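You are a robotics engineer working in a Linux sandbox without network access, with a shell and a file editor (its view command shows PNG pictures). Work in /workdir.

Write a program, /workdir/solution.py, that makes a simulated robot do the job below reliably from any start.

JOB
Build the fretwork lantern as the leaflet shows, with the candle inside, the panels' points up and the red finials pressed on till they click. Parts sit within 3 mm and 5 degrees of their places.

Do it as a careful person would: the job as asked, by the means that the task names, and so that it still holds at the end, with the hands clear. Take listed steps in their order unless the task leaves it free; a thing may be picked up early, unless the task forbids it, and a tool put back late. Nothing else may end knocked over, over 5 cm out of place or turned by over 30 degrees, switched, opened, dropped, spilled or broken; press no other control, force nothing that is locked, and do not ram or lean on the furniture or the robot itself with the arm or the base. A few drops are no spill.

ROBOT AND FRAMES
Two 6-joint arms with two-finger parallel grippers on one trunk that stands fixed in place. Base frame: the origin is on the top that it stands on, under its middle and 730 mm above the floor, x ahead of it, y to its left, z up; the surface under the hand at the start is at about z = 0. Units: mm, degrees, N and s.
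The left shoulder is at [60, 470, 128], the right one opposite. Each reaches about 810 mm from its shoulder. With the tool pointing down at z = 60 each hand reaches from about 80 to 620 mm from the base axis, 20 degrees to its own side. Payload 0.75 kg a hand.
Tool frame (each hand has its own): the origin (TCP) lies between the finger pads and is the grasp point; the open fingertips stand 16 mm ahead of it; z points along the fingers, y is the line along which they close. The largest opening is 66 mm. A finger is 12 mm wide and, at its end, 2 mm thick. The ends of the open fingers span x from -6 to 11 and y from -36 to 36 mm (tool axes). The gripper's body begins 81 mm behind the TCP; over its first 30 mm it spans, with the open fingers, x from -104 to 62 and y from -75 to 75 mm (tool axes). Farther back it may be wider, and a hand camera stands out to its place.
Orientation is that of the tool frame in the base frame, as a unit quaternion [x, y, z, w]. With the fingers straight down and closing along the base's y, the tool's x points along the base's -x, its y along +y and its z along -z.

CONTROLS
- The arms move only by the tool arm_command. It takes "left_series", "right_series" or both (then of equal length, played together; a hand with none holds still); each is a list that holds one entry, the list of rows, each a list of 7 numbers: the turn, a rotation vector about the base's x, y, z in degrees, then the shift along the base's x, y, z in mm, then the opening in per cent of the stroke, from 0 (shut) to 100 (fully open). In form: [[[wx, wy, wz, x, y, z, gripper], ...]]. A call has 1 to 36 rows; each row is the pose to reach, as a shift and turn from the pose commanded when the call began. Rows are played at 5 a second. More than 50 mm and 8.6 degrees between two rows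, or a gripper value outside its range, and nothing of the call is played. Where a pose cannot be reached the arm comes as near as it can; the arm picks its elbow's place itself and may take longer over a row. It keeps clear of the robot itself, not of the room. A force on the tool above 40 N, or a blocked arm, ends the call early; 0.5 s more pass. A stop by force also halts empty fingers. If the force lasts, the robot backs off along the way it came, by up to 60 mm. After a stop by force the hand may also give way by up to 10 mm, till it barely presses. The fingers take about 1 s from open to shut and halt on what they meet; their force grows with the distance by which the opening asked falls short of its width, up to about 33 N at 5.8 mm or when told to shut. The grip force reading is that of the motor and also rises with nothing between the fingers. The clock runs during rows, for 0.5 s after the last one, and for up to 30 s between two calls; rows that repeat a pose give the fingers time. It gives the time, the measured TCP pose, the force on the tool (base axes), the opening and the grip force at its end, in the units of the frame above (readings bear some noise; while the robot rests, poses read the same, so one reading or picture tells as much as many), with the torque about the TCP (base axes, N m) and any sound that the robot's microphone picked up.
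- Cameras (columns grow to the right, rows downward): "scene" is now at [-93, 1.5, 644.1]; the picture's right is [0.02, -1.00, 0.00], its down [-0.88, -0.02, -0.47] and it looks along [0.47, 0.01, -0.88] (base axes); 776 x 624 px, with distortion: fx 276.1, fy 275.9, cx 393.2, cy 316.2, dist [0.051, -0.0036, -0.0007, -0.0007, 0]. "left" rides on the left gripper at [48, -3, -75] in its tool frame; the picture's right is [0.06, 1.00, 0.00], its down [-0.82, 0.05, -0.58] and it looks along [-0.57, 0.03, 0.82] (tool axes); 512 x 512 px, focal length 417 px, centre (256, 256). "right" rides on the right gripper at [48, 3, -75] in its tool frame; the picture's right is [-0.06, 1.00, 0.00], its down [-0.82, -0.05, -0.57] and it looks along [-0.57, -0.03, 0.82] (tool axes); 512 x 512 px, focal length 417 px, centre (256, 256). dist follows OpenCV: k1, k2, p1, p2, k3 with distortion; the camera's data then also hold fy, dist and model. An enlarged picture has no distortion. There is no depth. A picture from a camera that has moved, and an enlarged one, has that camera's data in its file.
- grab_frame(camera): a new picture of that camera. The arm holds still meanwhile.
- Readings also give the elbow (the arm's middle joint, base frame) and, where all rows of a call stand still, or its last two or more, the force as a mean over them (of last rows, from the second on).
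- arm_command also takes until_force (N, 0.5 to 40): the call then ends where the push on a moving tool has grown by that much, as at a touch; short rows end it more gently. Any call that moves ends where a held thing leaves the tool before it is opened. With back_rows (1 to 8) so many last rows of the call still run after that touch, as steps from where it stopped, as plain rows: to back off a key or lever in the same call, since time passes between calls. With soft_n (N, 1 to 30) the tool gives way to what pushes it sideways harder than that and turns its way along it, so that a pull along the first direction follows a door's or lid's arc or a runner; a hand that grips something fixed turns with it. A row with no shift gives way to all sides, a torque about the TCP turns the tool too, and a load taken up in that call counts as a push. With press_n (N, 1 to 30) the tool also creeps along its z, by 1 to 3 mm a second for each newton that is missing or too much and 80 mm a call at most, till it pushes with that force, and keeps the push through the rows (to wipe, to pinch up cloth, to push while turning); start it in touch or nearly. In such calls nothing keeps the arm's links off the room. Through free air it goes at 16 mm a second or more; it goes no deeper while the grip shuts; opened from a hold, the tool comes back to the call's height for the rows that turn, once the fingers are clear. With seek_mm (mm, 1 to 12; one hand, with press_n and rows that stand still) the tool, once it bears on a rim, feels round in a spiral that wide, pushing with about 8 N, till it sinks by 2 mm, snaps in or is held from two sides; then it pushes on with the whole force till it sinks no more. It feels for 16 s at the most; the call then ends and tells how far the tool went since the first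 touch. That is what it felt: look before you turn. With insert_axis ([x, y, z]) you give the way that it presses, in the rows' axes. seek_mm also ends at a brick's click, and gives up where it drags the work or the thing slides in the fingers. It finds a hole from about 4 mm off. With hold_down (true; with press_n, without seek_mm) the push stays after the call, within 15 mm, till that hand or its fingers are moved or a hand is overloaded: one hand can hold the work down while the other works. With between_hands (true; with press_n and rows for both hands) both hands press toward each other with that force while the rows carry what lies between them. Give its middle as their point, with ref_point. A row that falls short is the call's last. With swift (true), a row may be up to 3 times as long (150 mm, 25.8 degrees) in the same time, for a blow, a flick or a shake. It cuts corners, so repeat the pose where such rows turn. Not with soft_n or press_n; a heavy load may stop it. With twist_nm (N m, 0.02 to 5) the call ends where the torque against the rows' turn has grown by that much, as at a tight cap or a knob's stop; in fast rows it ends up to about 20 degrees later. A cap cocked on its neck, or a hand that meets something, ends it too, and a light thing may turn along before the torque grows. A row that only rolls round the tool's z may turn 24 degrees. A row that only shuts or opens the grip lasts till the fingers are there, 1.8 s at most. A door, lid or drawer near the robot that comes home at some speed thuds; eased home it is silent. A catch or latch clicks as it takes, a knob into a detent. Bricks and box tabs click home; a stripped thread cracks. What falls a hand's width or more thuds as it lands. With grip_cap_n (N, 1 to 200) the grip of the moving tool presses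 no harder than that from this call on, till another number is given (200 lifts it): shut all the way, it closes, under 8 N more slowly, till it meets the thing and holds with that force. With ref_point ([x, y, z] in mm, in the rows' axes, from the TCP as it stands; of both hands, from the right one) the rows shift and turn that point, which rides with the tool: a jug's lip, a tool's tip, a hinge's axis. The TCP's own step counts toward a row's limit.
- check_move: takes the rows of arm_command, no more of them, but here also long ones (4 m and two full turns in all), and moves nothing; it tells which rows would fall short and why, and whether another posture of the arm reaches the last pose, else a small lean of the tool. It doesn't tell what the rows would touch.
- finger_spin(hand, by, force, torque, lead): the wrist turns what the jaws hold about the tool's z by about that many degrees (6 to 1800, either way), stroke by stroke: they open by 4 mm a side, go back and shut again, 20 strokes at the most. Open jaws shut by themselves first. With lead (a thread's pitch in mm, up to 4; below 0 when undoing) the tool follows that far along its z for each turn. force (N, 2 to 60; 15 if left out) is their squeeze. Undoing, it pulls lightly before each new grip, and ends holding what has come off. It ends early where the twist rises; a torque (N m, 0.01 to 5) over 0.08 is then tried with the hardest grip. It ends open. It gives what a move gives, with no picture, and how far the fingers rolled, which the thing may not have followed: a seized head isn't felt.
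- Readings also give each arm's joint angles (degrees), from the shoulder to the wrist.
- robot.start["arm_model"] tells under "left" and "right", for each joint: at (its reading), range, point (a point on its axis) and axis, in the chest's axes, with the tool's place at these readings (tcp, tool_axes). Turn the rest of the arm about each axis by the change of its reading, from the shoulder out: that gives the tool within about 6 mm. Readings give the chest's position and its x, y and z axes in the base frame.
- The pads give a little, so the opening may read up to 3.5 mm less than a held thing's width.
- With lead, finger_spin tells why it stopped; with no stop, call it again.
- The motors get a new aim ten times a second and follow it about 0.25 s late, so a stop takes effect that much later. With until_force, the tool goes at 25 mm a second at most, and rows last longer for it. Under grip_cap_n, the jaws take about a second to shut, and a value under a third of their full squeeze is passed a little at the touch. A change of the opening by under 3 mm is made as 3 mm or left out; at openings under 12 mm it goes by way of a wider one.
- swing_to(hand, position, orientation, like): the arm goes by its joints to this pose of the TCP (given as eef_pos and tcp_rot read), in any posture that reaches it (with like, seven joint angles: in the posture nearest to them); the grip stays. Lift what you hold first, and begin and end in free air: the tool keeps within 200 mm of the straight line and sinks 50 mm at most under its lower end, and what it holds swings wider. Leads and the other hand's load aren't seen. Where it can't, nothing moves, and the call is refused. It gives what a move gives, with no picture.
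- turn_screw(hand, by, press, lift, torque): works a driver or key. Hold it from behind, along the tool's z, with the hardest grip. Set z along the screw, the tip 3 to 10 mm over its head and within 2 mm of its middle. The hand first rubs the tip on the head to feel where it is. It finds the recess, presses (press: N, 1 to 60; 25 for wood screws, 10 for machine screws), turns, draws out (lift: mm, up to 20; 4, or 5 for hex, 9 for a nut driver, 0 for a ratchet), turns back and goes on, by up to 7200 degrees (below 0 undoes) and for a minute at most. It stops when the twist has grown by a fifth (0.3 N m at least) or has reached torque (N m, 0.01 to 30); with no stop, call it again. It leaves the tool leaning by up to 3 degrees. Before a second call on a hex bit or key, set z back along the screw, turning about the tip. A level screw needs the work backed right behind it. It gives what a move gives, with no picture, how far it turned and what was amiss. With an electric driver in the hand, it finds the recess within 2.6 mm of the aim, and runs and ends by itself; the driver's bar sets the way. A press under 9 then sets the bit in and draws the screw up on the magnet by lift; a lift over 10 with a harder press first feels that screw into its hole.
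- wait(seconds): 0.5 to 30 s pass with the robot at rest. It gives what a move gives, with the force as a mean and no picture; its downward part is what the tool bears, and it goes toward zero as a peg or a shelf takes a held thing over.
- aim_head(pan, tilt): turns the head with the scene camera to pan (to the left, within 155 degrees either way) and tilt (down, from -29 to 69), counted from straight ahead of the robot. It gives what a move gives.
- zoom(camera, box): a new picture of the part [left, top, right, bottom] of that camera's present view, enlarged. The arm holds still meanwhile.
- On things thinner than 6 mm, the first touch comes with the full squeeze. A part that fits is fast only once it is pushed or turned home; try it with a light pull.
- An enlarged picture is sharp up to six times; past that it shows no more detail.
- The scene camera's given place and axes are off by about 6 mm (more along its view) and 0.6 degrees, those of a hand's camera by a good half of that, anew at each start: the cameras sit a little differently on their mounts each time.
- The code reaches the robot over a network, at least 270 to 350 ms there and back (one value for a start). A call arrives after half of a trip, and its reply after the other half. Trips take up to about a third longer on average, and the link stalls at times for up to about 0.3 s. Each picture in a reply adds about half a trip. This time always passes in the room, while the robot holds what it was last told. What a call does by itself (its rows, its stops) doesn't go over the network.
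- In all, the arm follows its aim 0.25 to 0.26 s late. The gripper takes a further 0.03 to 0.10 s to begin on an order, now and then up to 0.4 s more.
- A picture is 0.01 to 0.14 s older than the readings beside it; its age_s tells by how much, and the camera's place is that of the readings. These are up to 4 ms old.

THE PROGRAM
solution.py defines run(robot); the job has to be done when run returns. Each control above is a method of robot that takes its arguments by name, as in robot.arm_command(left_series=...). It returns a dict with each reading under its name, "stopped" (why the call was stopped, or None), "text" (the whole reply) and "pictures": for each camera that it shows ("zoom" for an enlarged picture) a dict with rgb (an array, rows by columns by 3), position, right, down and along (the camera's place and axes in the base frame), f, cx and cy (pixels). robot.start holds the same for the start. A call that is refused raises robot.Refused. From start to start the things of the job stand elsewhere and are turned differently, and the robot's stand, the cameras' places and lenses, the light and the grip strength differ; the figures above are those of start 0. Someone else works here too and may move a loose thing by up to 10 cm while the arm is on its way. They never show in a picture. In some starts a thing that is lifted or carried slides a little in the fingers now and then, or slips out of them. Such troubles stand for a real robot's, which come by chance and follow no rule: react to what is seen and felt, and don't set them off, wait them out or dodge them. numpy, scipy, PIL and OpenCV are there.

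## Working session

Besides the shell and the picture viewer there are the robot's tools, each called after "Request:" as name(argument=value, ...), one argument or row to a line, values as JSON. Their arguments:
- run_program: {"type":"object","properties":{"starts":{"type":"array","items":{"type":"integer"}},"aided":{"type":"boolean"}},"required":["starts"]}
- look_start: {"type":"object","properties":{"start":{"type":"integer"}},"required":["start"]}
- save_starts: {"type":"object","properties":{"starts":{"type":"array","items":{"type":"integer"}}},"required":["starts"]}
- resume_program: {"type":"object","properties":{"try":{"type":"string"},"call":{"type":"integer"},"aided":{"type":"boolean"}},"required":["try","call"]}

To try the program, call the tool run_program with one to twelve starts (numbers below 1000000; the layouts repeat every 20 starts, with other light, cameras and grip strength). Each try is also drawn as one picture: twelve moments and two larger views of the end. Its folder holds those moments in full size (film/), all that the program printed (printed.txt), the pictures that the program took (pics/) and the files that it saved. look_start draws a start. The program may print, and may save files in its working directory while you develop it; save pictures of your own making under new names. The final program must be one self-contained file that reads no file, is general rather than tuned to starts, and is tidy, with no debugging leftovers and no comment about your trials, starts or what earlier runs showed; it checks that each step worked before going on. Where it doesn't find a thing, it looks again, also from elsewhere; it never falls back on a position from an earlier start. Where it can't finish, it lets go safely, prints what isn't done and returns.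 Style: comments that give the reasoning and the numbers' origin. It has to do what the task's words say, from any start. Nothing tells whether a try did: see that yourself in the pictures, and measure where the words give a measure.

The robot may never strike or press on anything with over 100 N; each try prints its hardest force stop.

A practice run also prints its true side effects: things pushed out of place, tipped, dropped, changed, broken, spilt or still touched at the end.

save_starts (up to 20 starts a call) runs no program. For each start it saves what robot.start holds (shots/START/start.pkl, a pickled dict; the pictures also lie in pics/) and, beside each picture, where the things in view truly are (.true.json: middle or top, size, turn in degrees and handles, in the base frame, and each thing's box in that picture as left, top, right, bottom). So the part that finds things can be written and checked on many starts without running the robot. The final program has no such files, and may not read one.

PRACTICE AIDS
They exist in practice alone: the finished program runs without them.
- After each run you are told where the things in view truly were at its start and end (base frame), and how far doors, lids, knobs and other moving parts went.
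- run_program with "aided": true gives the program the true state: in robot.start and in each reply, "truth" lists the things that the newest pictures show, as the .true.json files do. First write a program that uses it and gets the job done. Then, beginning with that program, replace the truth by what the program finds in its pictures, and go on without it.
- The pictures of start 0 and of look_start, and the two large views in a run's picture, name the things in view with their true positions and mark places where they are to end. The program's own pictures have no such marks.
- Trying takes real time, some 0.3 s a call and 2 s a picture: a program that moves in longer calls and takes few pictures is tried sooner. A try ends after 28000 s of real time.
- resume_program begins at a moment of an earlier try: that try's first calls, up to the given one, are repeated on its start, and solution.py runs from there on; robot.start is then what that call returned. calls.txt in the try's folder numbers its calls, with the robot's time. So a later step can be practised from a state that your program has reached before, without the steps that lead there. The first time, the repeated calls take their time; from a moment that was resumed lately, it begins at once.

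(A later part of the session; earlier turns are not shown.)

```bash
cd /workdir; wc -l src/*; cat src/i_cell.py
```

```text
   124 src/a_geom.py
   149 src/b_shape.py
   210 src/c_parts.py
   184 src/d_fit.py
   279 src/e_arm.py
    89 src/f_calib.py
   172 src/g_survey.py
   215 src/h_plan.py
   358 src/i_cell.py
   528 src/j_job.py
  2308 total


# ----------------------------------------------------------------------------
# The work table: what stands on it, and the moves that every step is made of.
# ----------------------------------------------------------------------------
class Table:
    def __init__(self, robot):
        self.robot = robot
        self.rng = np.random.default_rng(0)
        self.arms = [Arm(robot, "left"), Arm(robot, "right")]
        self.calibration = Calibration(self.arms)
        self.things, self.lost, self.leaflet, self.racks = [], [], [], []
        self.foot = None
        self.lookout = None         # the arm whose camera watches the other one work, if any
        robot.aim_head(pan=0, tilt=62)          # from here on the head stays still, so that it can be calibrated
        self.head = View(robot.grab_frame(camera="scene")["pictures"]["scene"])

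    # -- what is where --
    def solids(self, but=()):
        """All that stands on the table."""
        but = [*but, *(arm.load for arm in self.arms)]
        parts = [s for thing in self.things if thing not in but for s in thing.solids()]
        return STAND + self.leaflet + self.racks + parts

    def loose(self, kind=None):
        return [thing for thing in self.things if kind in (None, thing.kind) and thing.seat is None]

    def built(self, kind=None):
        return [thing for thing in self.things if kind in (None, thing.kind) and thing.seat is not None]

    def lacking(self, kind):
        return kind.count - sum(thing.kind is kind for thing in self.things)

    @property
    def busy(self):
        """The arm that holds something, if any."""
        return next((arm for arm in self.arms if arm.load), None)

    def forget(self, thing):
        self.things.remove(thing)
        self.lost.append(thing)
        if thing is self.foot:
            self.foot = None

    def lantern(self, parts):
        """The foot and these parts as one shape."""
        shape = FOOT.shape
        for part in parts:
            shape = shape.joined(part.kind.shape, part.seat)
        return shape

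    def put(self, thing, pose):
        thing.pose = pose
        if thing is self.foot:
            for part in self.built():
                part.pose = pose @ part.seat

    def fit(self, views, thing, guesses, sigma, tries=700):
        """The best fit of a thing from any of these guesses, with everything else hiding it."""
        others = self.solids(but=[thing])
        others += [s for arm in self.arms if arm.load not in (None, thing) for s in arm.load.solids()]
        fits = [fit_pose(views, thing.kind.shape, guess, sigma, others, tries) for guess in guesses]
        return max(fits, key=lambda fit: fit.merit)

    # -- the head's view --
    def head_shot(self, point):
        """The sharpest picture that the head can give of what is round a point."""
        view = enlarged(self.robot, "scene", self.head, point, 6)
        view.pose, view.screens = self.head.pose, [s for arm in self.arms for s in arm.solids()]
        return view

    def find(self, view, kind, count, anywhere, but=None):
        """Poses and rests of up to count further parts in a picture: as the kit is laid out, or however they are."""
        known = [thing for thing in self.things if thing not in (but, *(arm.load for arm in self.arms))]
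        floors = []
        if anywhere and (kind.round or kind is POST):       # their colour shows against the foot and the roof
            floors = self.racks + [s for thing in known if thing.kind in (FOOT, ROOF) for s in thing.solids()]
        search = Search(view, self.leaflet + [s for thing in known for s in thing.solids()], floors)
        racked = [thing.pose for thing in self.loose(kind) if thing.rest.rack and thing in known]
        return search.find(kind, count, kind.rests + kind.leanings if anywhere else kind.rests[:1], racked)

    def search(self, view, anywhere):
        """Looks in a picture for the parts that are lacking."""
        for kind in (POST, PANEL, FOOT, ROOF, COWL, CUP, CANDLE, FINIAL):       # the tall ones hide the others
            for pose, rest in self.find(view, kind, self.lacking(kind), anywhere) if self.lacking(kind) else []:
                thing = Thing(kind, pose, rest, sure=not anywhere or bool(rest.rack))
                thing.tried = [way for old in self.lost if old.kind is kind and apart(old.pose, pose) < 15
                               for way in old.tried]
                self.things.append(thing)
                self.racks += [(rest.rack, upright(pose))] if rest.rack else []
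                log('   found', kind.name, (kind.rests + kind.leanings).index(rest), brief(pose))  # dev
        self.foot = next(iter(self.loose(FOOT)), None)

    def overview(self):
        self.use(self.busy)
        view = overview(self.robot)
        view.pose, view.screens = self.head.pose, [s for arm in self.arms for s in arm.solids()]
        return view

    def survey(self):
        """Finds the leaflet and the kit as it is laid out, with its racks."""
        view = self.overview()
        self.things, self.racks = [self.foot] if self.foot else [], []
        self.leaflet = find_leaflet(view)
        self.search(view, anywhere=False)

    def locate(self):
        """Makes sure that everything is where it was, and looks for what isn't."""
        view = self.overview()
        self.follow_lantern(view)
        for thing in self.loose():
            if thing is not self.foot and thing not in [arm.load for arm in self.arms]:
                fit = self.fit([view], thing, [thing.pose], np.multiply(thing.rest.sigma, (0.7, 0.7, 0.3, 1, 1, 0.4)))
                if fit.support < 0.55 and fit.count > 15:
                    log('   gone', thing.kind.name, brief(thing.pose), fit.support, fit.count)  # dev
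                    self.forget(thing)
                elif fit.support > 0.7 and apart(fit.pose, thing.pose) > 3:
                    thing.pose = fit.pose
        self.search(view, anywhere=True)

    def follow_lantern(self, view):
        """Finds the lantern again, though it may have been moved by 10 cm and turned."""
        if self.foot is None or self.foot in [arm.load for arm in self.arms]:
            return
        parts, here = self.built(), self.foot.pose
        shape, others = self.lantern(parts), self.solids(but=[self.foot] + parts)
        fit = fit_pose([view], shape, here, [3, 3, 0.3, 0.1, 0.1, 2], others)
        if fit.support < 0.65:
            search = Search(view, [])
            likeness = [(kind, search.likeness(kind)) for kind in {FOOT} | {part.kind for part in parts}]
            core = {kind: np.vstack([apply(part.seat, kind.core) for part in parts if part.kind is kind] or [kind.core])
                    for kind, _ in likeness}
            guesses = [nudged(here, [x, y, 0, 0, 0, a]) for x in range(-120, 121, 8) for y in range(-120, 121, 8)
                       for a in range(-40, 45, 10)]
            guesses.sort(key=lambda T: -sum(sample(image, view.project(apply(T, core[kind]))).sum()
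                                            for kind, image in likeness))
            fit = max((fit_pose([view], shape, T, [5, 5, 0.3, 0.1, 0.1, 5], [], tries=700) for T in guesses[:12]),
                      key=lambda fit: fit.merit)
        if fit.support < 0.55 and parts:
            raise Trouble("the lantern is not to be seen")
        if fit.support < 0.55:
            self.forget(self.foot)
        elif apart(fit.pose, here) > 2 or abs(difference(fit.pose, here)[5]) > 1:
            log('   lantern moved', difference(fit.pose, here))  # dev
            self.put(self.foot, upright(shifted(fit.pose, -fit.pose[2, 3] * UP)))

    def needed(self, kind):
        """The loose parts of a kind, of which there must be one."""
        if not self.loose(kind):
            self.hunt(kind)
        if not self.loose(kind):
            raise Trouble(f"no {kind.name} is to be seen")
        return self.loose(kind)

    def hunt_all(self):
        for kind in KIT:
            if self.lacking(kind):
                self.hunt(kind)

    def hunt(self, kind):
        """Looks for a lacking part with the hands' cameras, first where the head can't see.
        An arm that isn't calibrated sees things up to 30 mm off, and would take known ones for new."""
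        points = table_grid(25.0).reshape(-1, 3) + 10 * UP
        points = points[(points[:, 0] < 520) & (np.abs(points[:, 1]) < 420)]
        solids, wanted = self.solids(), self.lacking(kind)
        worth = 1.0 + 12 * hidden(self.head.eye, points, solids + [s for arm in self.arms for s in arm.solids()], 8.0)
        for arm, _ in itertools.product(self.ready or self.arms, range(4)):
            if self.lacking(kind) < wanted:
                return
            self.use(arm)
            room, best = self.room(arm), None
            for q in arm.viewpoints(points, 330, 450, self.rng)[:80]:
                view = arm.view_at(q)
                seen = view.shows(points, 25) & (view.project(points)[:, 1] < 300) & (lengths(points - view.eye) < 550)
                seen[seen] = ~hidden(view.eye, points[seen], solids, 5.0)
                if (best is None or worth @ seen > worth @ best[1]) and room.at(q, 45.0) >= 45.0:
                    best = (q, seen)
            if best:
                self.go(arm, best[0], Arm.STROKE)
                worth[best[1]] *= 0.1
                self.search(arm.look(), anywhere=True)

    # -- moves --
    def room(self, arm, also=()):
        others = [s for other in self.arms if other is not arm
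                  for s in other.solids() + (other.load.kind.shape.placed(other.carried) if other.load else [])]
        opening = max(arm.opening, arm.asked)
        return Room(arm, [*self.solids(), *others, *also], opening, arm.load and arm.load.kind, arm.hold)

    def go(self, arm, q, opening=None):
        if q is None:
            raise Trouble(f"the {arm.name} arm can't reach that far")
        arm.fix_aim()
        arm.asked = arm.asked if opening is None else opening
        arm.follow(self.room(arm).route(q))

    def use(self, arm):
        """Parks every other arm beside its own base, where it is out of the way and of the head's view."""
        self.lookout = None
        for other in self.arms:
            q = other.joints_for(frame([250, -430 * other.side, 260], pointing(0)))
            if other is not arm and np.abs(q - other.q).max() > 8:
                self.go(other, q)

    # -- calibration --
    def calibrate(self, arm):
        """Looks at the foot from one posture after another, each the most telling, till none tells much."""
        cal, misses = self.calibration, 0
        for _ in range(10):
            room, solids = self.room(arm), self.solids(but=[self.foot])
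            marks = apply(cal.foot, [(*c, FOOT_TOP) for c in CORNERS + square(62)])
            choice = [q for q in arm.viewpoints([apply(cal.foot, FOOT_TOP * UP)], 230, 360, self.rng)[:70]
                      if hidden(arm.camera_at(q)[:3, 3], marks, solids, 3.0).sum() < 2 and room.at(q, 45.0) >= 45.0]
            q = max(choice[:35], key=lambda q: cal.worth(arm, q) - np.abs(q - arm.q).max() / 150, default=None)
            if q is None or cal.worth(arm, q) < 1.0:
                return
            self.use(arm)
            self.go(arm, q)
            misses = 0 if cal.observe(arm, arm.look(), solids) else misses + 1
            if misses > 1:
                raise Trouble("the foot isn't where it was")
            self.put(self.foot, cal.foot)

    def calibrate_all(self):
        """First the arms; then the head's camera, good to 6 mm and 0.6 degrees, is made to agree with them."""
        vague = not self.calibration.sights
        self.calibration.new_place(upright(shifted(self.foot.pose, -self.foot.pose[2, 3] * UP)), 8 if vague else 3, 1.5)
        for arm in sorted(self.arms, key=lambda arm: apart(arm.tool, self.foot.pose)):
            self.calibrate(arm)
        self.use(None)
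        view = self.head_shot(self.foot.pose[:3, 3])
        spread = spread_about(frame(view.eye), self.foot.pose, [5, 5, 7, 0.5, 0.5, 0.5]) * (1.0 if vague else 0.16)
        fit = fit_pose([view], FOOT.shape, self.foot.pose, spread, self.solids(but=[self.foot]), tries=5000)
        if fit.support < 0.65:
            raise Trouble("the foot isn't where it was")
        self.head.correct(self.foot.pose @ inv(fit.pose))
        log('calibrated', brief(self.foot.pose), difference(fit.pose, self.foot.pose), [sum(s[0] is arm for s in self.calibration.sights) for arm in self.arms], *[arm.errors for arm in self.arms])  # dev

    @property
    def ready(self):
        """The arms that have seen enough of the foot to be trusted."""
        return [arm for arm in self.arms if sum(sight[0] is arm for sight in self.calibration.sights) >= 3]

    # -- taking and leaving --
    def see(self, thing, view):
        """Puts a thing's pose right from a hand's picture, in which it may also turn up elsewhere or upset."""
        kind, before = thing.kind, thing.pose
        # Only from close by is it clear which way a post's grooves face.
        guesses = [before @ frame(R=rot_z(a)) for a in (QUARTERS if kind is POST else [0])]
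        fit = self.fit([view], thing, guesses, [*thing.rest.sigma[:5], min(thing.rest.sigma[5], 3)], 2500)
        log('   seen', round(fit.support, 2), difference(fit.pose, before))  # dev
        found = [(fit.pose, thing.rest)] if fit.support > 0.7 else []
        if not (found and thing.sure):
            found = self.find(view, kind, 1, anywhere=True, but=thing) + found
            if found: log('   refound', kind.name, len(found), (kind.rests + kind.leanings).index(found[0][1]), brief(found[0][0]))  # dev
        if not found:
            self.forget(thing)
            raise Trouble(f"the {kind.name} isn't where it was")
        (thing.pose, thing.rest), thing.sure = found[0], True
        if apart(thing.pose, before) > 15:
            thing.tried = []

    def examine(self, thing):
        """Takes a hand's camera to a thing: from afar it can't be told how a fallen part lies."""
        core, solids = apply(thing.pose, thing.kind.core), self.solids(but=[thing])
        for arm in sorted(self.ready, key=lambda arm: norm(arm.shoulder - core[0])):
            room, near = self.room(arm), 150 + 2 * thing.kind.radius
            choice = [q for q in arm.viewpoints([core.mean(axis=0)], near, near + 90, self.rng)[:80]
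                      if not hidden(arm.camera_at(q)[:3, 3], core, solids, 2.0).any() and room.at(q, 30.0) >= 30.0]
            if choice:
                self.use(arm)
                self.go(arm, min(choice, key=lambda q: strain(arm, arm.tool_at(q), 0)), Arm.STROKE)
                return self.see(thing, arm.look())

    def see_load(self, arm, views, sigma):
        """Finds how the hand holds its part. The first picture is the hand's own.
        A part may slide down and swing between the pads, but it can hardly move across them."""
        thing, tool = arm.load, views[0].tool
        guess, pad = tool @ arm.hold, tool @ frame(PAD)
        fit = self.fit(views, thing, [guess], spread_about(pad, guess, [sigma] * 4 + [1.5, sigma]))
        for enough, slides, swings, spread in ((0.92, (0, 5, 10), [0], [2.5, 0.6, 2.5, 1.2, 2.5, 0.8]),
                                               (0.7, (0, 10, 20), range(-45, 46, 15), [4, 1, 4, 2, 5, 1.5])):
            if fit.support < enough:
                guesses = [shifted(pad @ frame(R=rot_y(swing)) @ inv(pad) @ guess, -slide * UP)
                           for slide in slides for swing in swings]
                other = self.fit(views, thing, guesses, spread_about(pad, guess, spread), 7500 // len(guesses))
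                fit = other if other.merit > fit.merit + 0.15 * fit.count else fit
        if fit.support < 0.65 and len(views) > 1:       # the cameras disagree: go by the nearer ones
            return self.see_load(arm, views[:-1], sigma)
        if fit.support < 0.6:
            raise Trouble(f"the {thing.kind.name} isn't in the fingers as it should be")
        if norm(difference(fit.pose @ inv(guess) @ pad, pad)[:3]) > 2.5 or norm(difference(fit.pose, guess)[3:]) > 4: log('   SLID', round(fit.support, 2), difference(fit.pose @ inv(guess) @ pad, pad))  # dev
        thing.pose, arm.hold = fit.pose, inv(tool) @ fit.pose

    def vantage(self, arm, T):
        """The nearest posture back along the fingers from T at which the hand has 12 mm to spare."""
        room = self.room(arm)
        for back, up in itertools.product(np.arange(BACK_OFF, 140, 10), (0, 15)):
            q = arm.joints_for(shifted(T, up * UP - back * T[:3, 2]))
            if q is not None and room.at(q, 12.0) >= 12.0:
                return q
        return arm.joints_for(shifted(T, -BACK_OFF * T[:3, 2]))

    def take(self, plan, lift):
        """Looks at the thing from close by, grips it and lifts it.
        Returns False, with the thing's pose put right, if that isn't what the plan counted on."""
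        arm, thing, kind = plan.arm, plan.thing, plan.thing.kind
        before, turn = thing.pose, plan.turn
        self.use(arm)
        thing.tried.append((arm, plan.grasp))
        self.go(arm, self.vantage(arm, before @ turn @ plan.grasp), kind.opening)
        self.see(thing, arm.look())
        if apart(thing.pose, before) > 5 or norm(difference(thing.pose, before)[3:]) > 8:
            del thing.tried[-1:]
            return False
        T = thing.pose @ turn @ plan.grasp
        arm.slide(shifted(T, -25 * T[:3, 2]), pace=8)
        arm.slide(T, pace=6)
        if norm(difference(arm.tool, T)[:3]) > 8:
            raise Trouble(f"the fingers can't get round the {kind.name}")
        arm.settle(T, PAD, within=1.0, tries=2)
        hold = inv(arm.tool) @ thing.pose @ turn
        hold[1, 3] = inv(plan.grasp)[1, 3]          # the fingers centre what they close on
        arm.grip(0.0)
        if not max(kind.width - 4.5, 1.2) < arm.opening < kind.width + 1.5:        # the pads give by up to 3.5 mm
            raise Trouble(f"the fingers didn't close on the {kind.name}")
        arm.load, arm.hold, thing.home = thing, hold, thing.pose @ turn
        if arm.by_mast:
            arm.draw_back(BACK_OFF)
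        else:
            arm.slide(shifted(arm.tool, lift * UP), pace=4, free=False)
        self.see_load(arm, [arm.look()], 1.5)
        log('   hold', difference(arm.hold, inv(plan.grasp)), arm.opening)  # dev
        return True

    def leave(self, arm):
        """Opens the fingers and draws them back. The thing is taken to stay where the hand had it."""
        thing = arm.load
        thing.pose, arm.load, arm.hold = arm.carried, None, None
        arm.grip(thing.kind.opening)
        arm.draw_back(BACK_OFF)

    def set_down(self, arm, goal):
        """Puts the held thing on the table, and looks how it stays there."""
        thing = arm.load
        self.go(arm, arm.joints_for(shifted(goal, 12 * UP) @ inv(arm.hold)))
        for push in (2.0, 5.0, 8.0):
            self.see_load(arm, [arm.look()], 0.5)
            arm.slide(shifted(goal, -push * UP) @ inv(arm.hold), pace=3, free=False)
            if arm.carried[2, 3] - goal[2, 3] < 1.5 + push / 4:
                break
        else:
            raise Trouble(f"something lies where the {thing.kind.name} was to go")
        self.leave(arm)
        thing.rest, thing.tried = thing.kind.standing or thing.rest, []
        thing.sure = tilt_of(goal) < 1 and thing.rest is thing.kind.standing
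        thing.pose = upright(thing.pose) if thing.sure else thing.pose
        self.see(thing, arm.look())
```

```bash
cd /workdir; cat src/j_job.py
```

```text
# ----------------------------------------------------------------------------
# The job.
# ----------------------------------------------------------------------------
class Job(Table):
    GUIDES = {CANDLE: CUP, PANEL: POST, ROOF: POST, FINIAL: ROOF, COWL: ROOF}       # what each kind goes into
    RELAY = 4.0         # the price of setting a part down and taking it anew
    ELBOW_ROOM = 135.0  # loose parts nearer to the lantern's axis can't be taken once it stands
    SPARE = np.array([3.5, 2, 14, 4, 4, 6])     # degrees at each joint's end that leave some 10 mm of reach

    def __init__(self, robot):
        super().__init__(robot)
        self.site, self.placed = None, False

    # -- where to build --
    @staticmethod
    def rise(kind):
        """How far above its seat a part is clear of the lantern."""
        return kind.entry + (PIN if kind is PANEL else 0) + 10

    def lift(self, thing):
        if self.built() and apart(thing.pose, self.foot.pose) < FOOT.radius and thing.pose[2, 3] > 12:
            return self.rise(thing.kind)
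        return 28 if thing.rest.rack else 12

    @staticmethod
    def gaps(points, solids):
        """The room round each of these points."""
        flat = points.reshape(-1, 3)
        return np.min([solid.distance(apply(inv(T), flat)) for solid, T in solids], axis=0).reshape(points.shape[:-1])

    def best_site(self, sites, price, margin):
        """Adds to each site's price that of bringing every part to its seat there. Returns the least, and its site."""
        for kind in (PANEL, POST, ROOF, FINIAL, COWL, CUP):
            sources = [handling(self.arms, kind, [thing.pose], self.lift(thing))[0] for thing in self.loose(kind)]
            for seat in kind.seats if sources else []:
                there = handling(self.arms, kind, sites @ seat, self.rise(kind), margin)
                relayed = there.min(axis=1) + (self.RELAY / 2 if kind.standing else np.inf)
                direct = [(there + here - here.min()).min(axis=1) if np.isfinite(here.min()) else relayed
                          for here in sources]
                price = price + np.minimum(direct, relayed).mean(axis=0) * (1.0 if kind.standing is None else 0.5)
            sites, price = (k[np.argsort(price)[:300]] for k in (sites, price))
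        return price[0], sites[0]

    def choose_site(self):
        """The place for the foot at which the arms can best bring every part to its seat.
        A new place should have reach to spare, since the foot lands a few millimetres off."""
        sites = np.array([self.foot.pose] + [frame([x, y, 0], rot_z(a)) for x in range(130, 350, 10)
                                             for y in range(-150, 200, 10) for a in range(0, 90, 10)])
        small = [thing for thing in self.loose() if thing.kind.round]
        rim = np.array([(x, y, 10, 1) for x, y in itertools.product(range(-64, 65, 16), repeat=2)
                        if max(abs(x), abs(y)) == 64 or x == y == 0])
        room = self.gaps((rim @ sites.transpose(0, 2, 1))[..., :3], self.solids(but=small + [self.foot])).min(axis=1)
        room[0] = 30.0
        sites, price = sites[room > 6], np.maximum(25 - room[room > 6], 0) / 10
        for thing in small:
            price += self.RELAY / 2 * np.array([self.in_the_way(thing, site) for site in sites])
        # The head should see every panel's face, not its edge.
        sight = np.degrees(np.arctan2(*(sites[:, :2, 3] - self.head.eye[:2]).T[::-1]))
        price += np.maximum(25 - np.abs(wrap([yaw_of(site) for site in sites] - sight, 90)), 0) / 10
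        options = [self.best_site(sites[:1], price[:1], 3.0), self.best_site(sites, price + self.RELAY / 2, self.SPARE),
                   self.best_site(sites, price + 3 * self.RELAY, 2.0)]
        self.site = min(options, key=lambda option: option[0])[1]
        log('site', brief(self.site), [round(float(o[0]), 1) for o in options], 'foot', brief(self.foot.pose))  # dev

    def in_the_way(self, thing, site):
        if thing.kind in (CUP, CANDLE):         # these are taken while the foot is still bare
            return np.abs(apply(inv(site), thing.pose[:3, 3])[:2]).max() < 64 + thing.kind.radius + 14
        return apart(thing.pose, site) < self.ELBOW_ROOM + thing.kind.radius

    # -- bringing parts --
    def plan(self, thing, goals, rise, holds=None):
        return make_plan(self.ready, self.solids(but=[thing]), thing, self.lift(thing), goals, rise, holds)

    def free_spots(self, thing):
        """Poses in which a thing can stand out of the lantern's way, each with a price for being cramped or far."""
        kind, site = thing.kind, self.foot.pose if self.built() else self.site
        spots = np.array([frame([x, y, 0], rot_z(a)) for x in range(110, 440, 20) for y in range(-340, 341, 20)
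                          for a in ([0] if kind.round else [0, 30, 60])])
        room = self.gaps(spots[:, :3, 3] + 10 * UP, self.solids(but=[thing])) - kind.radius
        far = lengths(spots[:, :3, 3] - site[:3, 3]) > self.ELBOW_ROOM + kind.radius + 10
        free = (room > 15) & (far | (thing is self.foot))
        spots = spots[free]
        return spots, np.maximum(50 - room[free], 0) / 15 + lengths(spots[:, :3, 3] - thing.pose[:3, 3]) / 400

    def onward(self, kind, poses, goals, rise):
        """The price of bringing a part from each of these poses to one of goals."""
        return (handling(self.arms, kind, poses, 12) + handling(self.arms, kind, goals, rise).min(axis=0)).min(axis=1)

    def plan_relay(self, thing, goals, rise):
        """A plan that stands a thing on a free spot from which it can be brought to one of goals,
        at the cost of both moves."""
        kind = thing.kind
        if kind.standing is None:
            return None
        spots, price = self.free_spots(thing)
        there = handling(self.ready, kind, spots, 12)
        price += (there + handling(self.ready, kind, [thing.pose], self.lift(thing))).min(axis=1)
        price += self.onward(kind, spots, goals, rise)
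        best = None
        for k in np.argsort(price)[:5]:
            first = np.isfinite(price[k]) and self.plan(thing, [spots[k]], 12)
            stood = Thing(kind, spots[k], kind.standing)
            second = first and make_plan(self.arms, self.solids(but=[thing]), stood, 12, goals, rise)
            if second:
                first.cost += second.cost + self.RELAY
                best = first if best is None or first.cost < best.cost else best
        return best

    def plan_righting(self, thing, goals, rise):
        """For a thing that has tumbled: a plan to let go of it so nearly upright that it stands,
        or else lying so that it can be brought to one of goals. One grasp turns it by 100 degrees at the most."""
        kind = thing.kind
        spots, price = self.free_spots(thing)
        price += handling(self.ready, kind, spots, 12).min(axis=1)
        price += np.maximum(90 - self.gaps(spots[:, :3, 3] + 10 * UP, self.solids(but=[thing])), 0) / 20
        spots, holds = spots[np.argsort(price)[:60:10]], kind.holds + steep_holds(kind)
        for tilt in [*filter(kind.rights_itself, (0, 15, 30, 45)), 90]:
            poses = np.array([spot @ frame(R=rot_z(yaw)) @ kind.tipped(tilt) @ frame(R=rot_z(roll)) for spot in spots
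                              for yaw in range(0, 360, 30) for roll in (QUARTERS if kind is POST else [0])])
            if tilt == 90:
                onward = self.onward(kind, poses, goals, rise)
                poses = poses[onward < onward.min() + 1]
            plan = len(poses) and self.plan(thing, poses, 12, holds)
            if plan:
                return plan
        return None

    def fetch(self, things, goals, rise):
        """Takes one of the things in a grasp that serves for one of goals, by way of a free spot if need be."""
        for thing in things:
            if not thing.sure:
                self.examine(thing)
        for _ in range(7):
            direct = list(filter(None, (self.plan(thing, goals, rise) for thing in things)))
            plans = direct.copy()
            if all(plan.cost > 2 * self.RELAY for plan in direct):
                plans += filter(None, (self.plan_relay(thing, goals, rise) for thing in things))
            if not plans:
                plans += filter(None, (self.plan_righting(thing, goals, rise) for thing in things if thing.tumbled))
            if not plans:
                raise Trouble(f"neither arm can bring the {things[0].kind.name} to its place")
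            plan = min(plans, key=lambda p: p.cost)
            log(plan.thing.kind.name, 'direct' if plan in direct else 'RELAY', plan.arm.name, round(plan.cost, 1), 'lean', round(180 - tilt_of(plan.grasp)), brief(plan.thing.pose @ plan.turn), brief(plan.goal))  # dev
            if self.take(plan, self.lift(plan.thing)):
                if plan in direct:
                    return plan.arm
                self.set_down(plan.arm, plan.goal)
        raise Trouble(f"the {things[0].kind.name} can't be got hold of")

    def station(self, arm, goals, rise):
        """Of the held part's poses at goals, the best one for the way that it is held now."""
        kind = arm.load.kind
        goal = best_station(Room(arm, self.solids(), kind.opening), kind, goals, inv(arm.hold), rise, held=True)[1]
        if goal is None:
            raise Trouble(f"the {kind.name} can't be put in its place as it is held")
        return goal

    def is_shut_in(self, thing):
        """Whether the lantern, once it stands, will keep the hands from a part that they must lean over it to take."""
        solids = self.solids(but=[self.foot] + [other for other in self.loose() if other.kind.round])
        tower = [(box((-72, 72), (-72, 72), (0, EAVES + 45)), self.site)]
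        plans = [make_plan(self.arms, solids + more, thing, 12, [thing.pose], 12) for more in ([], tower)]
        return plans[0] and (plans[1] is None or plans[1].cost > plans[0].cost + 2 * self.RELAY)

    def clear_site(self):
        for _ in range(12):
            things = (t for t in self.loose() if t.kind.round and (
                self.in_the_way(t, self.site) or t.kind in (FINIAL, COWL) and self.is_shut_in(t)))
            plan = next(filter(None, (self.plan_relay(t, shifted(self.site @ t.kind.seats, t.kind.proud * UP),
                                                      self.rise(t.kind)) for t in things)), None)
            if plan is None:
                return
            log(plan.thing.kind.name, 'ASIDE', plan.arm.name, round(plan.cost, 1), 'lean', round(180 - tilt_of(plan.grasp)), brief(plan.thing.pose @ plan.turn), brief(plan.goal))  # dev
            if self.take(plan, self.lift(plan.thing)):
                self.set_down(plan.arm, plan.goal)

    def on_site(self, within):
        """Whether the foot is within so many millimetres, and as many degrees, of its site."""
        turn = wrap(yaw_of(self.foot.pose) - yaw_of(self.site), 90)
        return apart(self.foot.pose, self.site) < within and abs(turn) < within and tilt_of(self.foot.pose) < 4

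    def place_foot(self):
        """Clears the site and brings the foot there; and again if it stands badly once the arms are calibrated
        on it, or if someone moves it while it is bare."""
        self.needed(FOOT)
        if self.built() or self.placed and self.on_site(8):
            return
        if self.busy and self.busy.load is not self.foot:
            self.put_back(self.busy)
        for _ in range(3):
            if not self.busy:
                self.clear_site()
            if self.busy or not self.on_site(3):
                arm = self.busy or self.fetch([self.foot], [self.site], 12)
                self.set_down(arm, self.station(arm, [self.site], 12))
            self.calibrate_all()
            self.hunt_all()
            self.choose_site()
            if self.on_site(3):
                break
        self.site = self.foot.pose
        self.clear_site()
        self.placed = True

    # -- putting parts in --
    def guides(self, kind, place):
        return [g for g in self.built(self.GUIDES.get(kind, FOOT)) if apart(g.place, place) < 70]

    def post_lookout(self, arm, kind, place):
        """Brings the other hand's camera to where it sees the held part from the side. The hand's own camera
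        looks along the pads, and can hardly tell how a part has swung between them."""
        other = next((other for other in self.ready if other is not arm), None)
        if other is None or self.lookout:
            return
        mouth = shifted(self.foot.pose @ place, (kind.entry + 2) * UP)
        marks, across = apply(mouth, np.vstack([kind.tips, kind.core])), arm.tool[:3, 1]
        weights = np.r_[np.full(len(kind.tips), 1 / len(kind.tips)), np.full(len(kind.core), 1 / len(kind.core))]
        screens = self.solids() + arm.solids(arm.readings(shifted(arm.tool, (mouth - arm.carried)[:3, 3])))
        room = self.room(other, also=arm.solids(arm.readings(shifted(arm.tool, -self.rise(kind) * UP))))

        def price(q):
            eye = other.camera_at(q)[:3, 3]
            return (strain(other, other.tool_at(q), 0) / 4 - 2 * abs(unit(mouth[:3, 3] - eye) @ across)
                    + weights @ hidden(eye, marks, screens, 0.0))

        choice = other.viewpoints([mouth[:3, 3] - 0.5 * kind.entry * UP], 280, 440, self.rng)[:200]
        choice = [q for q in sorted(choice, key=price)[:40] if np.isfinite(price(q)) and room.at(q, 50.0) >= 50.0]
        if choice:
            q = min(choice, key=lambda q: price(q) + weights @ hidden(self.head.eye, marks, other.solids(q), 5.0) / 2)
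            log('   lookout', round(price(q), 2), (other.camera_at(q) - mouth)[:3, 3], len(choice))  # dev
            self.go(other, q)
            self.lookout = other

    def watch(self, arm, kind, place):
        """Pictures from the hand, the lookout and the head, which tell how the lantern stands.
        What is left of each camera's error is taken out by fitting the lantern in its picture."""
        parts = [part for part in self.built() if KIT.index(part.kind) < KIT.index(kind) and not part.kind.round]
        lantern, others = self.lantern(parts), self.solids(but=[self.foot] + parts)
        point = apply(self.foot.pose @ place, 0.5 * kind.entry * UP)
        views = [arm.look(), self.head_shot(point)]
        if self.lookout:
            views.insert(1, self.lookout.look(point))
            views[1].screens += arm.solids()
        if arm.load:
            arm.load.pose = arm.carried
            others += arm.load.solids()
        fit = fit_pose(views[-1:], lantern, self.foot.pose, [1.5, 1.5, 0.03, 0.02, 0.02, 1.0], others, tries=500)
        if fit.support > 0.6 and fit.count > 40:
            self.put(self.foot, upright(shifted(fit.pose, -fit.pose[2, 3] * UP)))
        sigma = [0.7, 0.7, 0.5, 0.1, 0.1, 0.15]
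        fits = [fit_pose([view], lantern, self.foot.pose, sigma, others, tries=400) for view in views]
        found = [(view, fit) for view, fit in zip(views, fits) if fit.support > 0.55 and fit.count > 20]
< truncated lines 255-263 >
...t's pose as it first touches its place, allowing for how the parts that guide it stand just now."""
        T, guides = shifted(place, kind.entry * UP), self.guides(kind, place)
        if guides:
            points = np.array([[*(g.place if g.kind is POST else T)[:2, 3], T[2, 3]] for g in guides])
            moved = []
            for guide, point in zip(guides, points):
                fit = self.fit(views, guide, [guide.pose], [0.4, 0.4, 0.1, 0.4, 0.4, 0.1 if guide.kind.round else 0.8])
                seat = inv(self.foot.pose) @ fit.pose if fit.support > 0.7 else guide.seat
                moved.append(apply(seat @ inv(guide.place), point) - point)
            levers = points - T[:3, 3]
            turn = np.cross(levers, moved)[:, 2].sum() / ((levers ** 2).sum() + 1.0)
            T = nudged(T, np.r_[np.mean(moved, axis=0)[:2], 0, 0, 0, np.degrees(turn)])
            log('      guides', np.array(moved)[:, :2].ravel())  # dev
        return self.foot.pose @ T

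    def take_aim(self, arm, place, turn):
        """Looks at the held part and at its place. Returns its pose as it first touches that, how far each of its
        tips is from there, and where the arm's readings put it, less where it is seen."""
        thing, kind = arm.load, arm.load.kind
        views = self.watch(arm, kind, place)
        self.see_load(arm, views, 0.5)
        mouth = self.mouth(views, kind, place) @ turn
        tips = apply(thing.pose, kind.tips)
        return mouth, tips - apply(mouth, kind.tips), (apply(arm.carried, kind.tips) - tips).mean(axis=0)

    def enter(self, arm, place, turn):
        """Gets the held part's tips into their holes. The arm lands within about half a millimetre of its aim, which
        is all the play there is, so it touches down lightly, looks, and tries again with the miss taken out.
        Returns where the arm's readings put the part, less where it is seen."""
        kind = arm.load.kind
        thing = arm.load  # dev
        middle, bias, planned = kind.tips.mean(axis=0), np.zeros(3), arm.hold
        for attempt in range(10):
            if attempt == (0 if kind is PANEL else 3):
                self.post_lookout(arm, kind, place)
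            mouth, miss, offset = self.take_aim(arm, place, turn)
            log('   aim', attempt, 'miss', miss.mean(axis=0), 'turn', difference(thing.pose, mouth)[3:], 'reg', offset)  # dev
            if norm(difference(arm.hold, planned)[3:]) > 8:
                raise Trouble(f"the {kind.name} has swung round in the fingers")
            T = shifted(mouth, offset + bias) @ inv(arm.hold)
            if attempt == 0 and kind is PANEL:          # there are only 2 mm between its ends and the pins
                arm.settle(shifted(T, (PIN + 6) * UP), apply(arm.hold, middle), within=1.0, tries=2)
            arm.slide(shifted(T, 5 * UP), pace=4)
            arm.settle(shifted(T, 5 * UP), apply(arm.hold, middle), within=0.7, tries=2)
            for push in (4.5, 7.5, 10.5):       # the joints may also stick short of their aim, with nothing touched
                arm.slide(shifted(T, -push * UP), pace=1.5, free=False)
                if arm.tool[2, 3] - T[2, 3] < -2.8 or arm.pressure > 1.5:
                    break
            mouth, miss, offset = self.take_aim(arm, place, turn)
            log('   try', attempt + 1, 'miss', miss.mean(axis=0), round(miss[:, 2].max(), 1), 'turn', difference(thing.pose, mouth)[3:], 'F', arm.reply[arm.name + '_wrist_force'], 'reg', offset)  # dev
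            if miss[:, 2].max() < -2.0 and norm(miss.mean(axis=0)[:2]) < 2.5:
                return offset
            bias -= 0.4 * np.clip(miss.mean(axis=0), -1.5, 1.5) * (1, 1, 0)
            arm.slide(shifted(arm.tool, (5 - min(miss[:, 2].min(), 0)) * UP), pace=3, free=False)
        raise Trouble(f"the {kind.name} won't go into its place")

    def lower(self, arm, place, goal):
        """Lowers the part to the goal in stages, each checked, and leans on it with 5 to 10 N if it sticks.
        The soft arm presses with about 0.7 N for each millimetre by which its aim lies beyond."""
        thing, kind = arm.load, arm.load.kind
        for stage in np.r_[np.arange(arm.carried[2, 3] - goal[2, 3] - 14, 10, -28), 0]:
            near = stage + (4.0 if stage else 2.0 + kind.proud)
            for push in (0.0 if stage else 3.0, 8.0, 14.0):
                arm.slide(shifted(goal, (stage - push) * UP) @ inv(arm.hold), pace=3, free=False)
                log('   lower', round(stage), push, difference(arm.carried, goal), arm.reply[arm.name + '_wrist_force'])  # dev
                if arm.carried[2, 3] - goal[2, 3] < near:
                    break
                self.see_load(arm, self.watch(arm, kind, place), 0.5)       # it may only have slid in the fingers
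                log('   looked', difference(thing.pose, self.foot.pose @ place)[:3], round(tilt_of(thing.pose), 1))  # dev
                if apart(thing.pose, self.foot.pose @ place) > 4 or tilt_of(thing.pose) > 5:
                    raise Trouble(f"the {kind.name} has caught on something")
                if thing.pose[2, 3] - place[2, 3] < near:
                    break
            else:
                if stage or thing.pose[2, 3] - place[2, 3] > 0.3 * kind.entry:      # else it will drop home by itself
                    raise Trouble(f"the {kind.name} sticks on its way in")

    def bring(self, kind, place):
        """Fetches a part, lowers it into its place and lets go of it."""
        goals, rise = [shifted(self.foot.pose @ place, kind.proud * UP)], self.rise(kind) - kind.proud
        arm = self.busy or self.fetch(self.needed(kind), goals, rise)
        thing, goal = arm.load, self.station(arm, goals, rise)
        turn = inv(goals[0]) @ goal
        self.go(arm, arm.joints_for(shifted(goal, rise * UP) @ inv(arm.hold)))
        arm.snapped = False
        offset = self.enter(arm, place, turn)
        self.lower(arm, place, shifted(self.foot.pose @ place @ turn, offset))
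        thing.place = thing.seat = place
        thing.done = kind is FINIAL and arm.snapped
        self.leave(arm)
        return thing

    def sits(self, thing):
        """Looks whether a part sits in its place: in the hand's and the head's picture together,
        or else in either alone, since the two may disagree by a millimetre."""
        kind, place = thing.kind, thing.place
        views = self.watch(min(self.arms, key=lambda arm: apart(arm.tool, self.foot.pose)), kind, place)
        middle, sigma = kind.core.mean(axis=0), [1.0, 1.0, 1.0, 0.7, 0.7, 0.1 if kind.round else 1.0]
        for some, enough in ((views, 0.8), (views[1:], 0.7), (views[:1], 0.7)):
            fit = self.fit(some, thing, [shifted(self.foot.pose @ place, kind.proud * UP)], sigma)
            seat = inv(self.foot.pose) @ fit.pose
            log('   left at', round(fit.support, 2), fit.count, difference(seat, place), len(some))  # dev
            if (fit.support > enough and fit.count > 25 and tilt_of(seat) < 4
                    and norm(apply(seat, middle) - apply(place, middle)) < 3.0 + kind.proud):
                thing.pose, thing.seat = fit.pose, seat
                return True
        return False

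    def press_on(self, finial):
        """Presses a finial on with the end of the shut fingers, since it would slide in their grip.
        It clicks at 10 to 20 N."""
        ways = []
        for arm, lean in itertools.product(self.ready, (0, 10, -10, 20, -20, 30, -30)):
            R, point = pointing(0, lean), TIP + (5.5 * np.sign(lean), 0, 0)         # the end's lowest point
            touch = frame(FINIAL_HEIGHT * UP - R @ point, R)
            room = Room(arm, self.solids(but=[finial]), 0.0)
            price, pose = best_station(room, FINIAL, [upright(finial.pose)], touch, 15)
            if pose is not None:
                ways.append((price + (lean / 10) ** 2 + apart(arm.tool, pose) / 200, arm, point, pose @ touch))
        if not ways:
            raise Trouble("neither arm can press on the finial")
        _, arm, point, T = min(ways, key=lambda way: way[0])
        self.use(arm)
        self.go(arm, arm.joints_for(shifted(T, 15 * UP)), opening=0.0)
        arm.snapped = False
        arm.slide(shifted(T, 5 * UP), pace=4)
        arm.settle(shifted(T, 5 * UP), point, within=1.0, tries=3)
        arm.slide(T, pace=2, free=False)
        for force in range(9, 37, 3):
            arm.bear(arm.readings(T), point, force)
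            log('   press', arm.name, force, apply(arm.tool, point) - apply(T, point), difference(arm.tool, T)[3:], arm.reply[arm.name + '_wrist_force'])  # dev
            if arm.snapped or arm.pressure > 27:      # the robot stops at 40 N
                break
        finial.done = arm.snapped
        arm.bear(arm.readings(T), point, 0)
        arm.draw_back(20)
        if not finial.done:
            raise Trouble("the finial didn't click")

    def install(self, kind, place):
        """Fills a place; tried again, it goes on from where it got to."""
        self.place_foot()
        thing = next((part for part in self.built(kind) if np.allclose(part.place, place)), None)
        thing = thing or self.bring(kind, place)
        if not thing.done and not self.sits(thing):
            self.use(None)          # the hand may have been in the head's way
            if not self.sits(thing):
                view = self.head_shot(thing.pose[:3, 3])
                thing.pose = self.fit([view], thing, [thing.pose], [2, 2, 5, 3, 3, 2], 2500).pose
                thing.seat = thing.place = None
                raise Trouble(f"the {kind.name} doesn't sit in its place")
        if kind is FINIAL and not thing.done:
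            self.press_on(thing)
        thing.done = True

    # -- when things go wrong --
    def put_back(self, arm):
        """Stands the held thing on a free spot, or lowers it into the rack that it came from, and lets go."""
        thing, kind = arm.load, arm.load.kind
        if not thing.rest.rack:
            spots, price = self.free_spots(thing)
            goals = spots[np.argsort(price)[:40]] @ kind.tipped(0)
            goal = best_station(Room(arm, self.solids(), kind.opening), kind, goals, inv(arm.hold), 12, held=True)[1]
            return self.set_down(arm, thing.home if goal is None else goal)
        home = self.station(arm, [thing.home], 28)
        self.go(arm, arm.joints_for(shifted(home, 30 * UP) @ inv(arm.hold)))
        for aside in ((0, 0), (0, 0), (1.5, 0), (-1.5, 0), (0, 1), (0, -1), (3, 0), (-3, 0)):
            self.see_load(arm, [arm.look()], 0.5)
            above = shifted(home @ frame([*aside, 0]), 24 * UP) @ inv(arm.hold)
            arm.settle(above, apply(arm.hold, kind.tips.mean(axis=0)), within=0.7, tries=3)
            arm.slide(shifted(above, -27 * UP), pace=3, free=False)
            if arm.carried[2, 3] - home[2, 3] < 6:
                return self.leave(arm)
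            arm.slide(above, pace=4, free=False)
        raise Trouble(f"the {kind.name} won't go back into its rack")

    def recover(self):
        """Takes stock: what the fingers still hold, and where everything else is."""
        for arm in self.arms:
            arm.relax()
            if arm.load and arm.opening < min(0.4 * arm.load.kind.width, 3.0):
                self.forget(arm.load)
                arm.load = arm.hold = None
            if not arm.load and arm.asked == 0:
                arm.grip(min(arm.opening + 14, Arm.STROKE))
                arm.draw_back(BACK_OFF)
            if arm.by_mast:
                arm.draw_back(BACK_OFF)
            if arm.load and self.built() and apart(arm.carried, self.foot.pose) < FOOT.radius:
                kind = arm.load.kind        # it may be pushing the lantern aside or tipping it
                clear = shifted(arm.tool, max(kind.seats[0][2, 3] + self.rise(kind) - arm.carried[2, 3], 0) * UP)
                if arm.joints_for(clear, margin=-1.0) is not None:
                    arm.slide(clear, pace=3, free=False)
        self.locate()

    def insist(self, step, *arguments):
        """Tries a step till it works, eight times at the most. Returns whether it did.
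        A part that has failed twice in one grasp is put back, to be taken anew."""
        for attempt in range(8):
            try:
                if attempt:
                    self.recover()
                if self.busy and attempt % 2 == 0:
                    self.put_back(self.busy)
                step(*arguments)
                checkpoint(self, step.__name__ + str(len(self.built())))  # dev
                return True
            except (Trouble, self.robot.Refused, ValueError) as trouble:    # the last from a fit with nothing to go on
                print(f"Trouble: {trouble}.")
                log('TROUBLE', trouble if isinstance(trouble, Trouble) else __import__('traceback').format_exc())  # dev
        return False

    # -- the whole of it --
    def find_foot(self):
        self.survey()
        self.needed(FOOT)
        self.calibrate_all()

    def find_kit(self):
        self.survey()
        self.hunt_all()
        self.choose_site()

    def unfilled(self, kind):
        filled = [part.place for part in self.built(kind) if part.done]
        return [place for place in kind.seats if not any(np.allclose(place, other) for other in filled)]

    def build(self):
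        for step in (self.find_foot, self.find_kit, self.place_foot):
            if step.__name__ in self.__dict__.setdefault('steps', []): continue  # dev
            self.steps.append(step.__name__)  # dev
            if not self.insist(step):
                return
        for kind in KIT[1:]:
            for place in self.unfilled(kind):
                if not self.insist(self.install, kind, place):
                    return

    def lay_down(self, arm):
        """Lowers the held thing to a free spot of the table, just as it hangs, and lets go."""
        spots, price = self.free_spots(arm.load)
        hanging = frame(R=arm.carried[:3, :3])
        hanging[2, 3] = -apply(hanging, arm.load.kind.cloud)[:, 2].min()
        goal = self.station(arm, spots[np.argsort(price)[:60]] @ hanging, 12)
        self.go(arm, arm.joints_for(shifted(goal, 12 * UP) @ inv(arm.hold)))
        arm.slide(shifted(goal, -2 * UP) @ inv(arm.hold), pace=3, free=False)
        self.leave(arm)

    def finish(self):
        """Empties the hands and takes them clear."""
        for step in (self.put_back, self.lay_down, self.use):
            try:
                if self.busy or step == self.use:
                    step(self.busy)
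            except Trouble as trouble:
                print(f"Trouble: {trouble}.")
        left = [f"{kind.name} ({len(self.unfilled(kind))})" for kind in KIT[1:] if self.unfilled(kind)]
        print("Not yet built in: " + ", ".join(left) if left else "The lantern is built.")


def run(robot):
    job = Job(robot)
    try:
        job.build()
    finally:
        job.finish()
```

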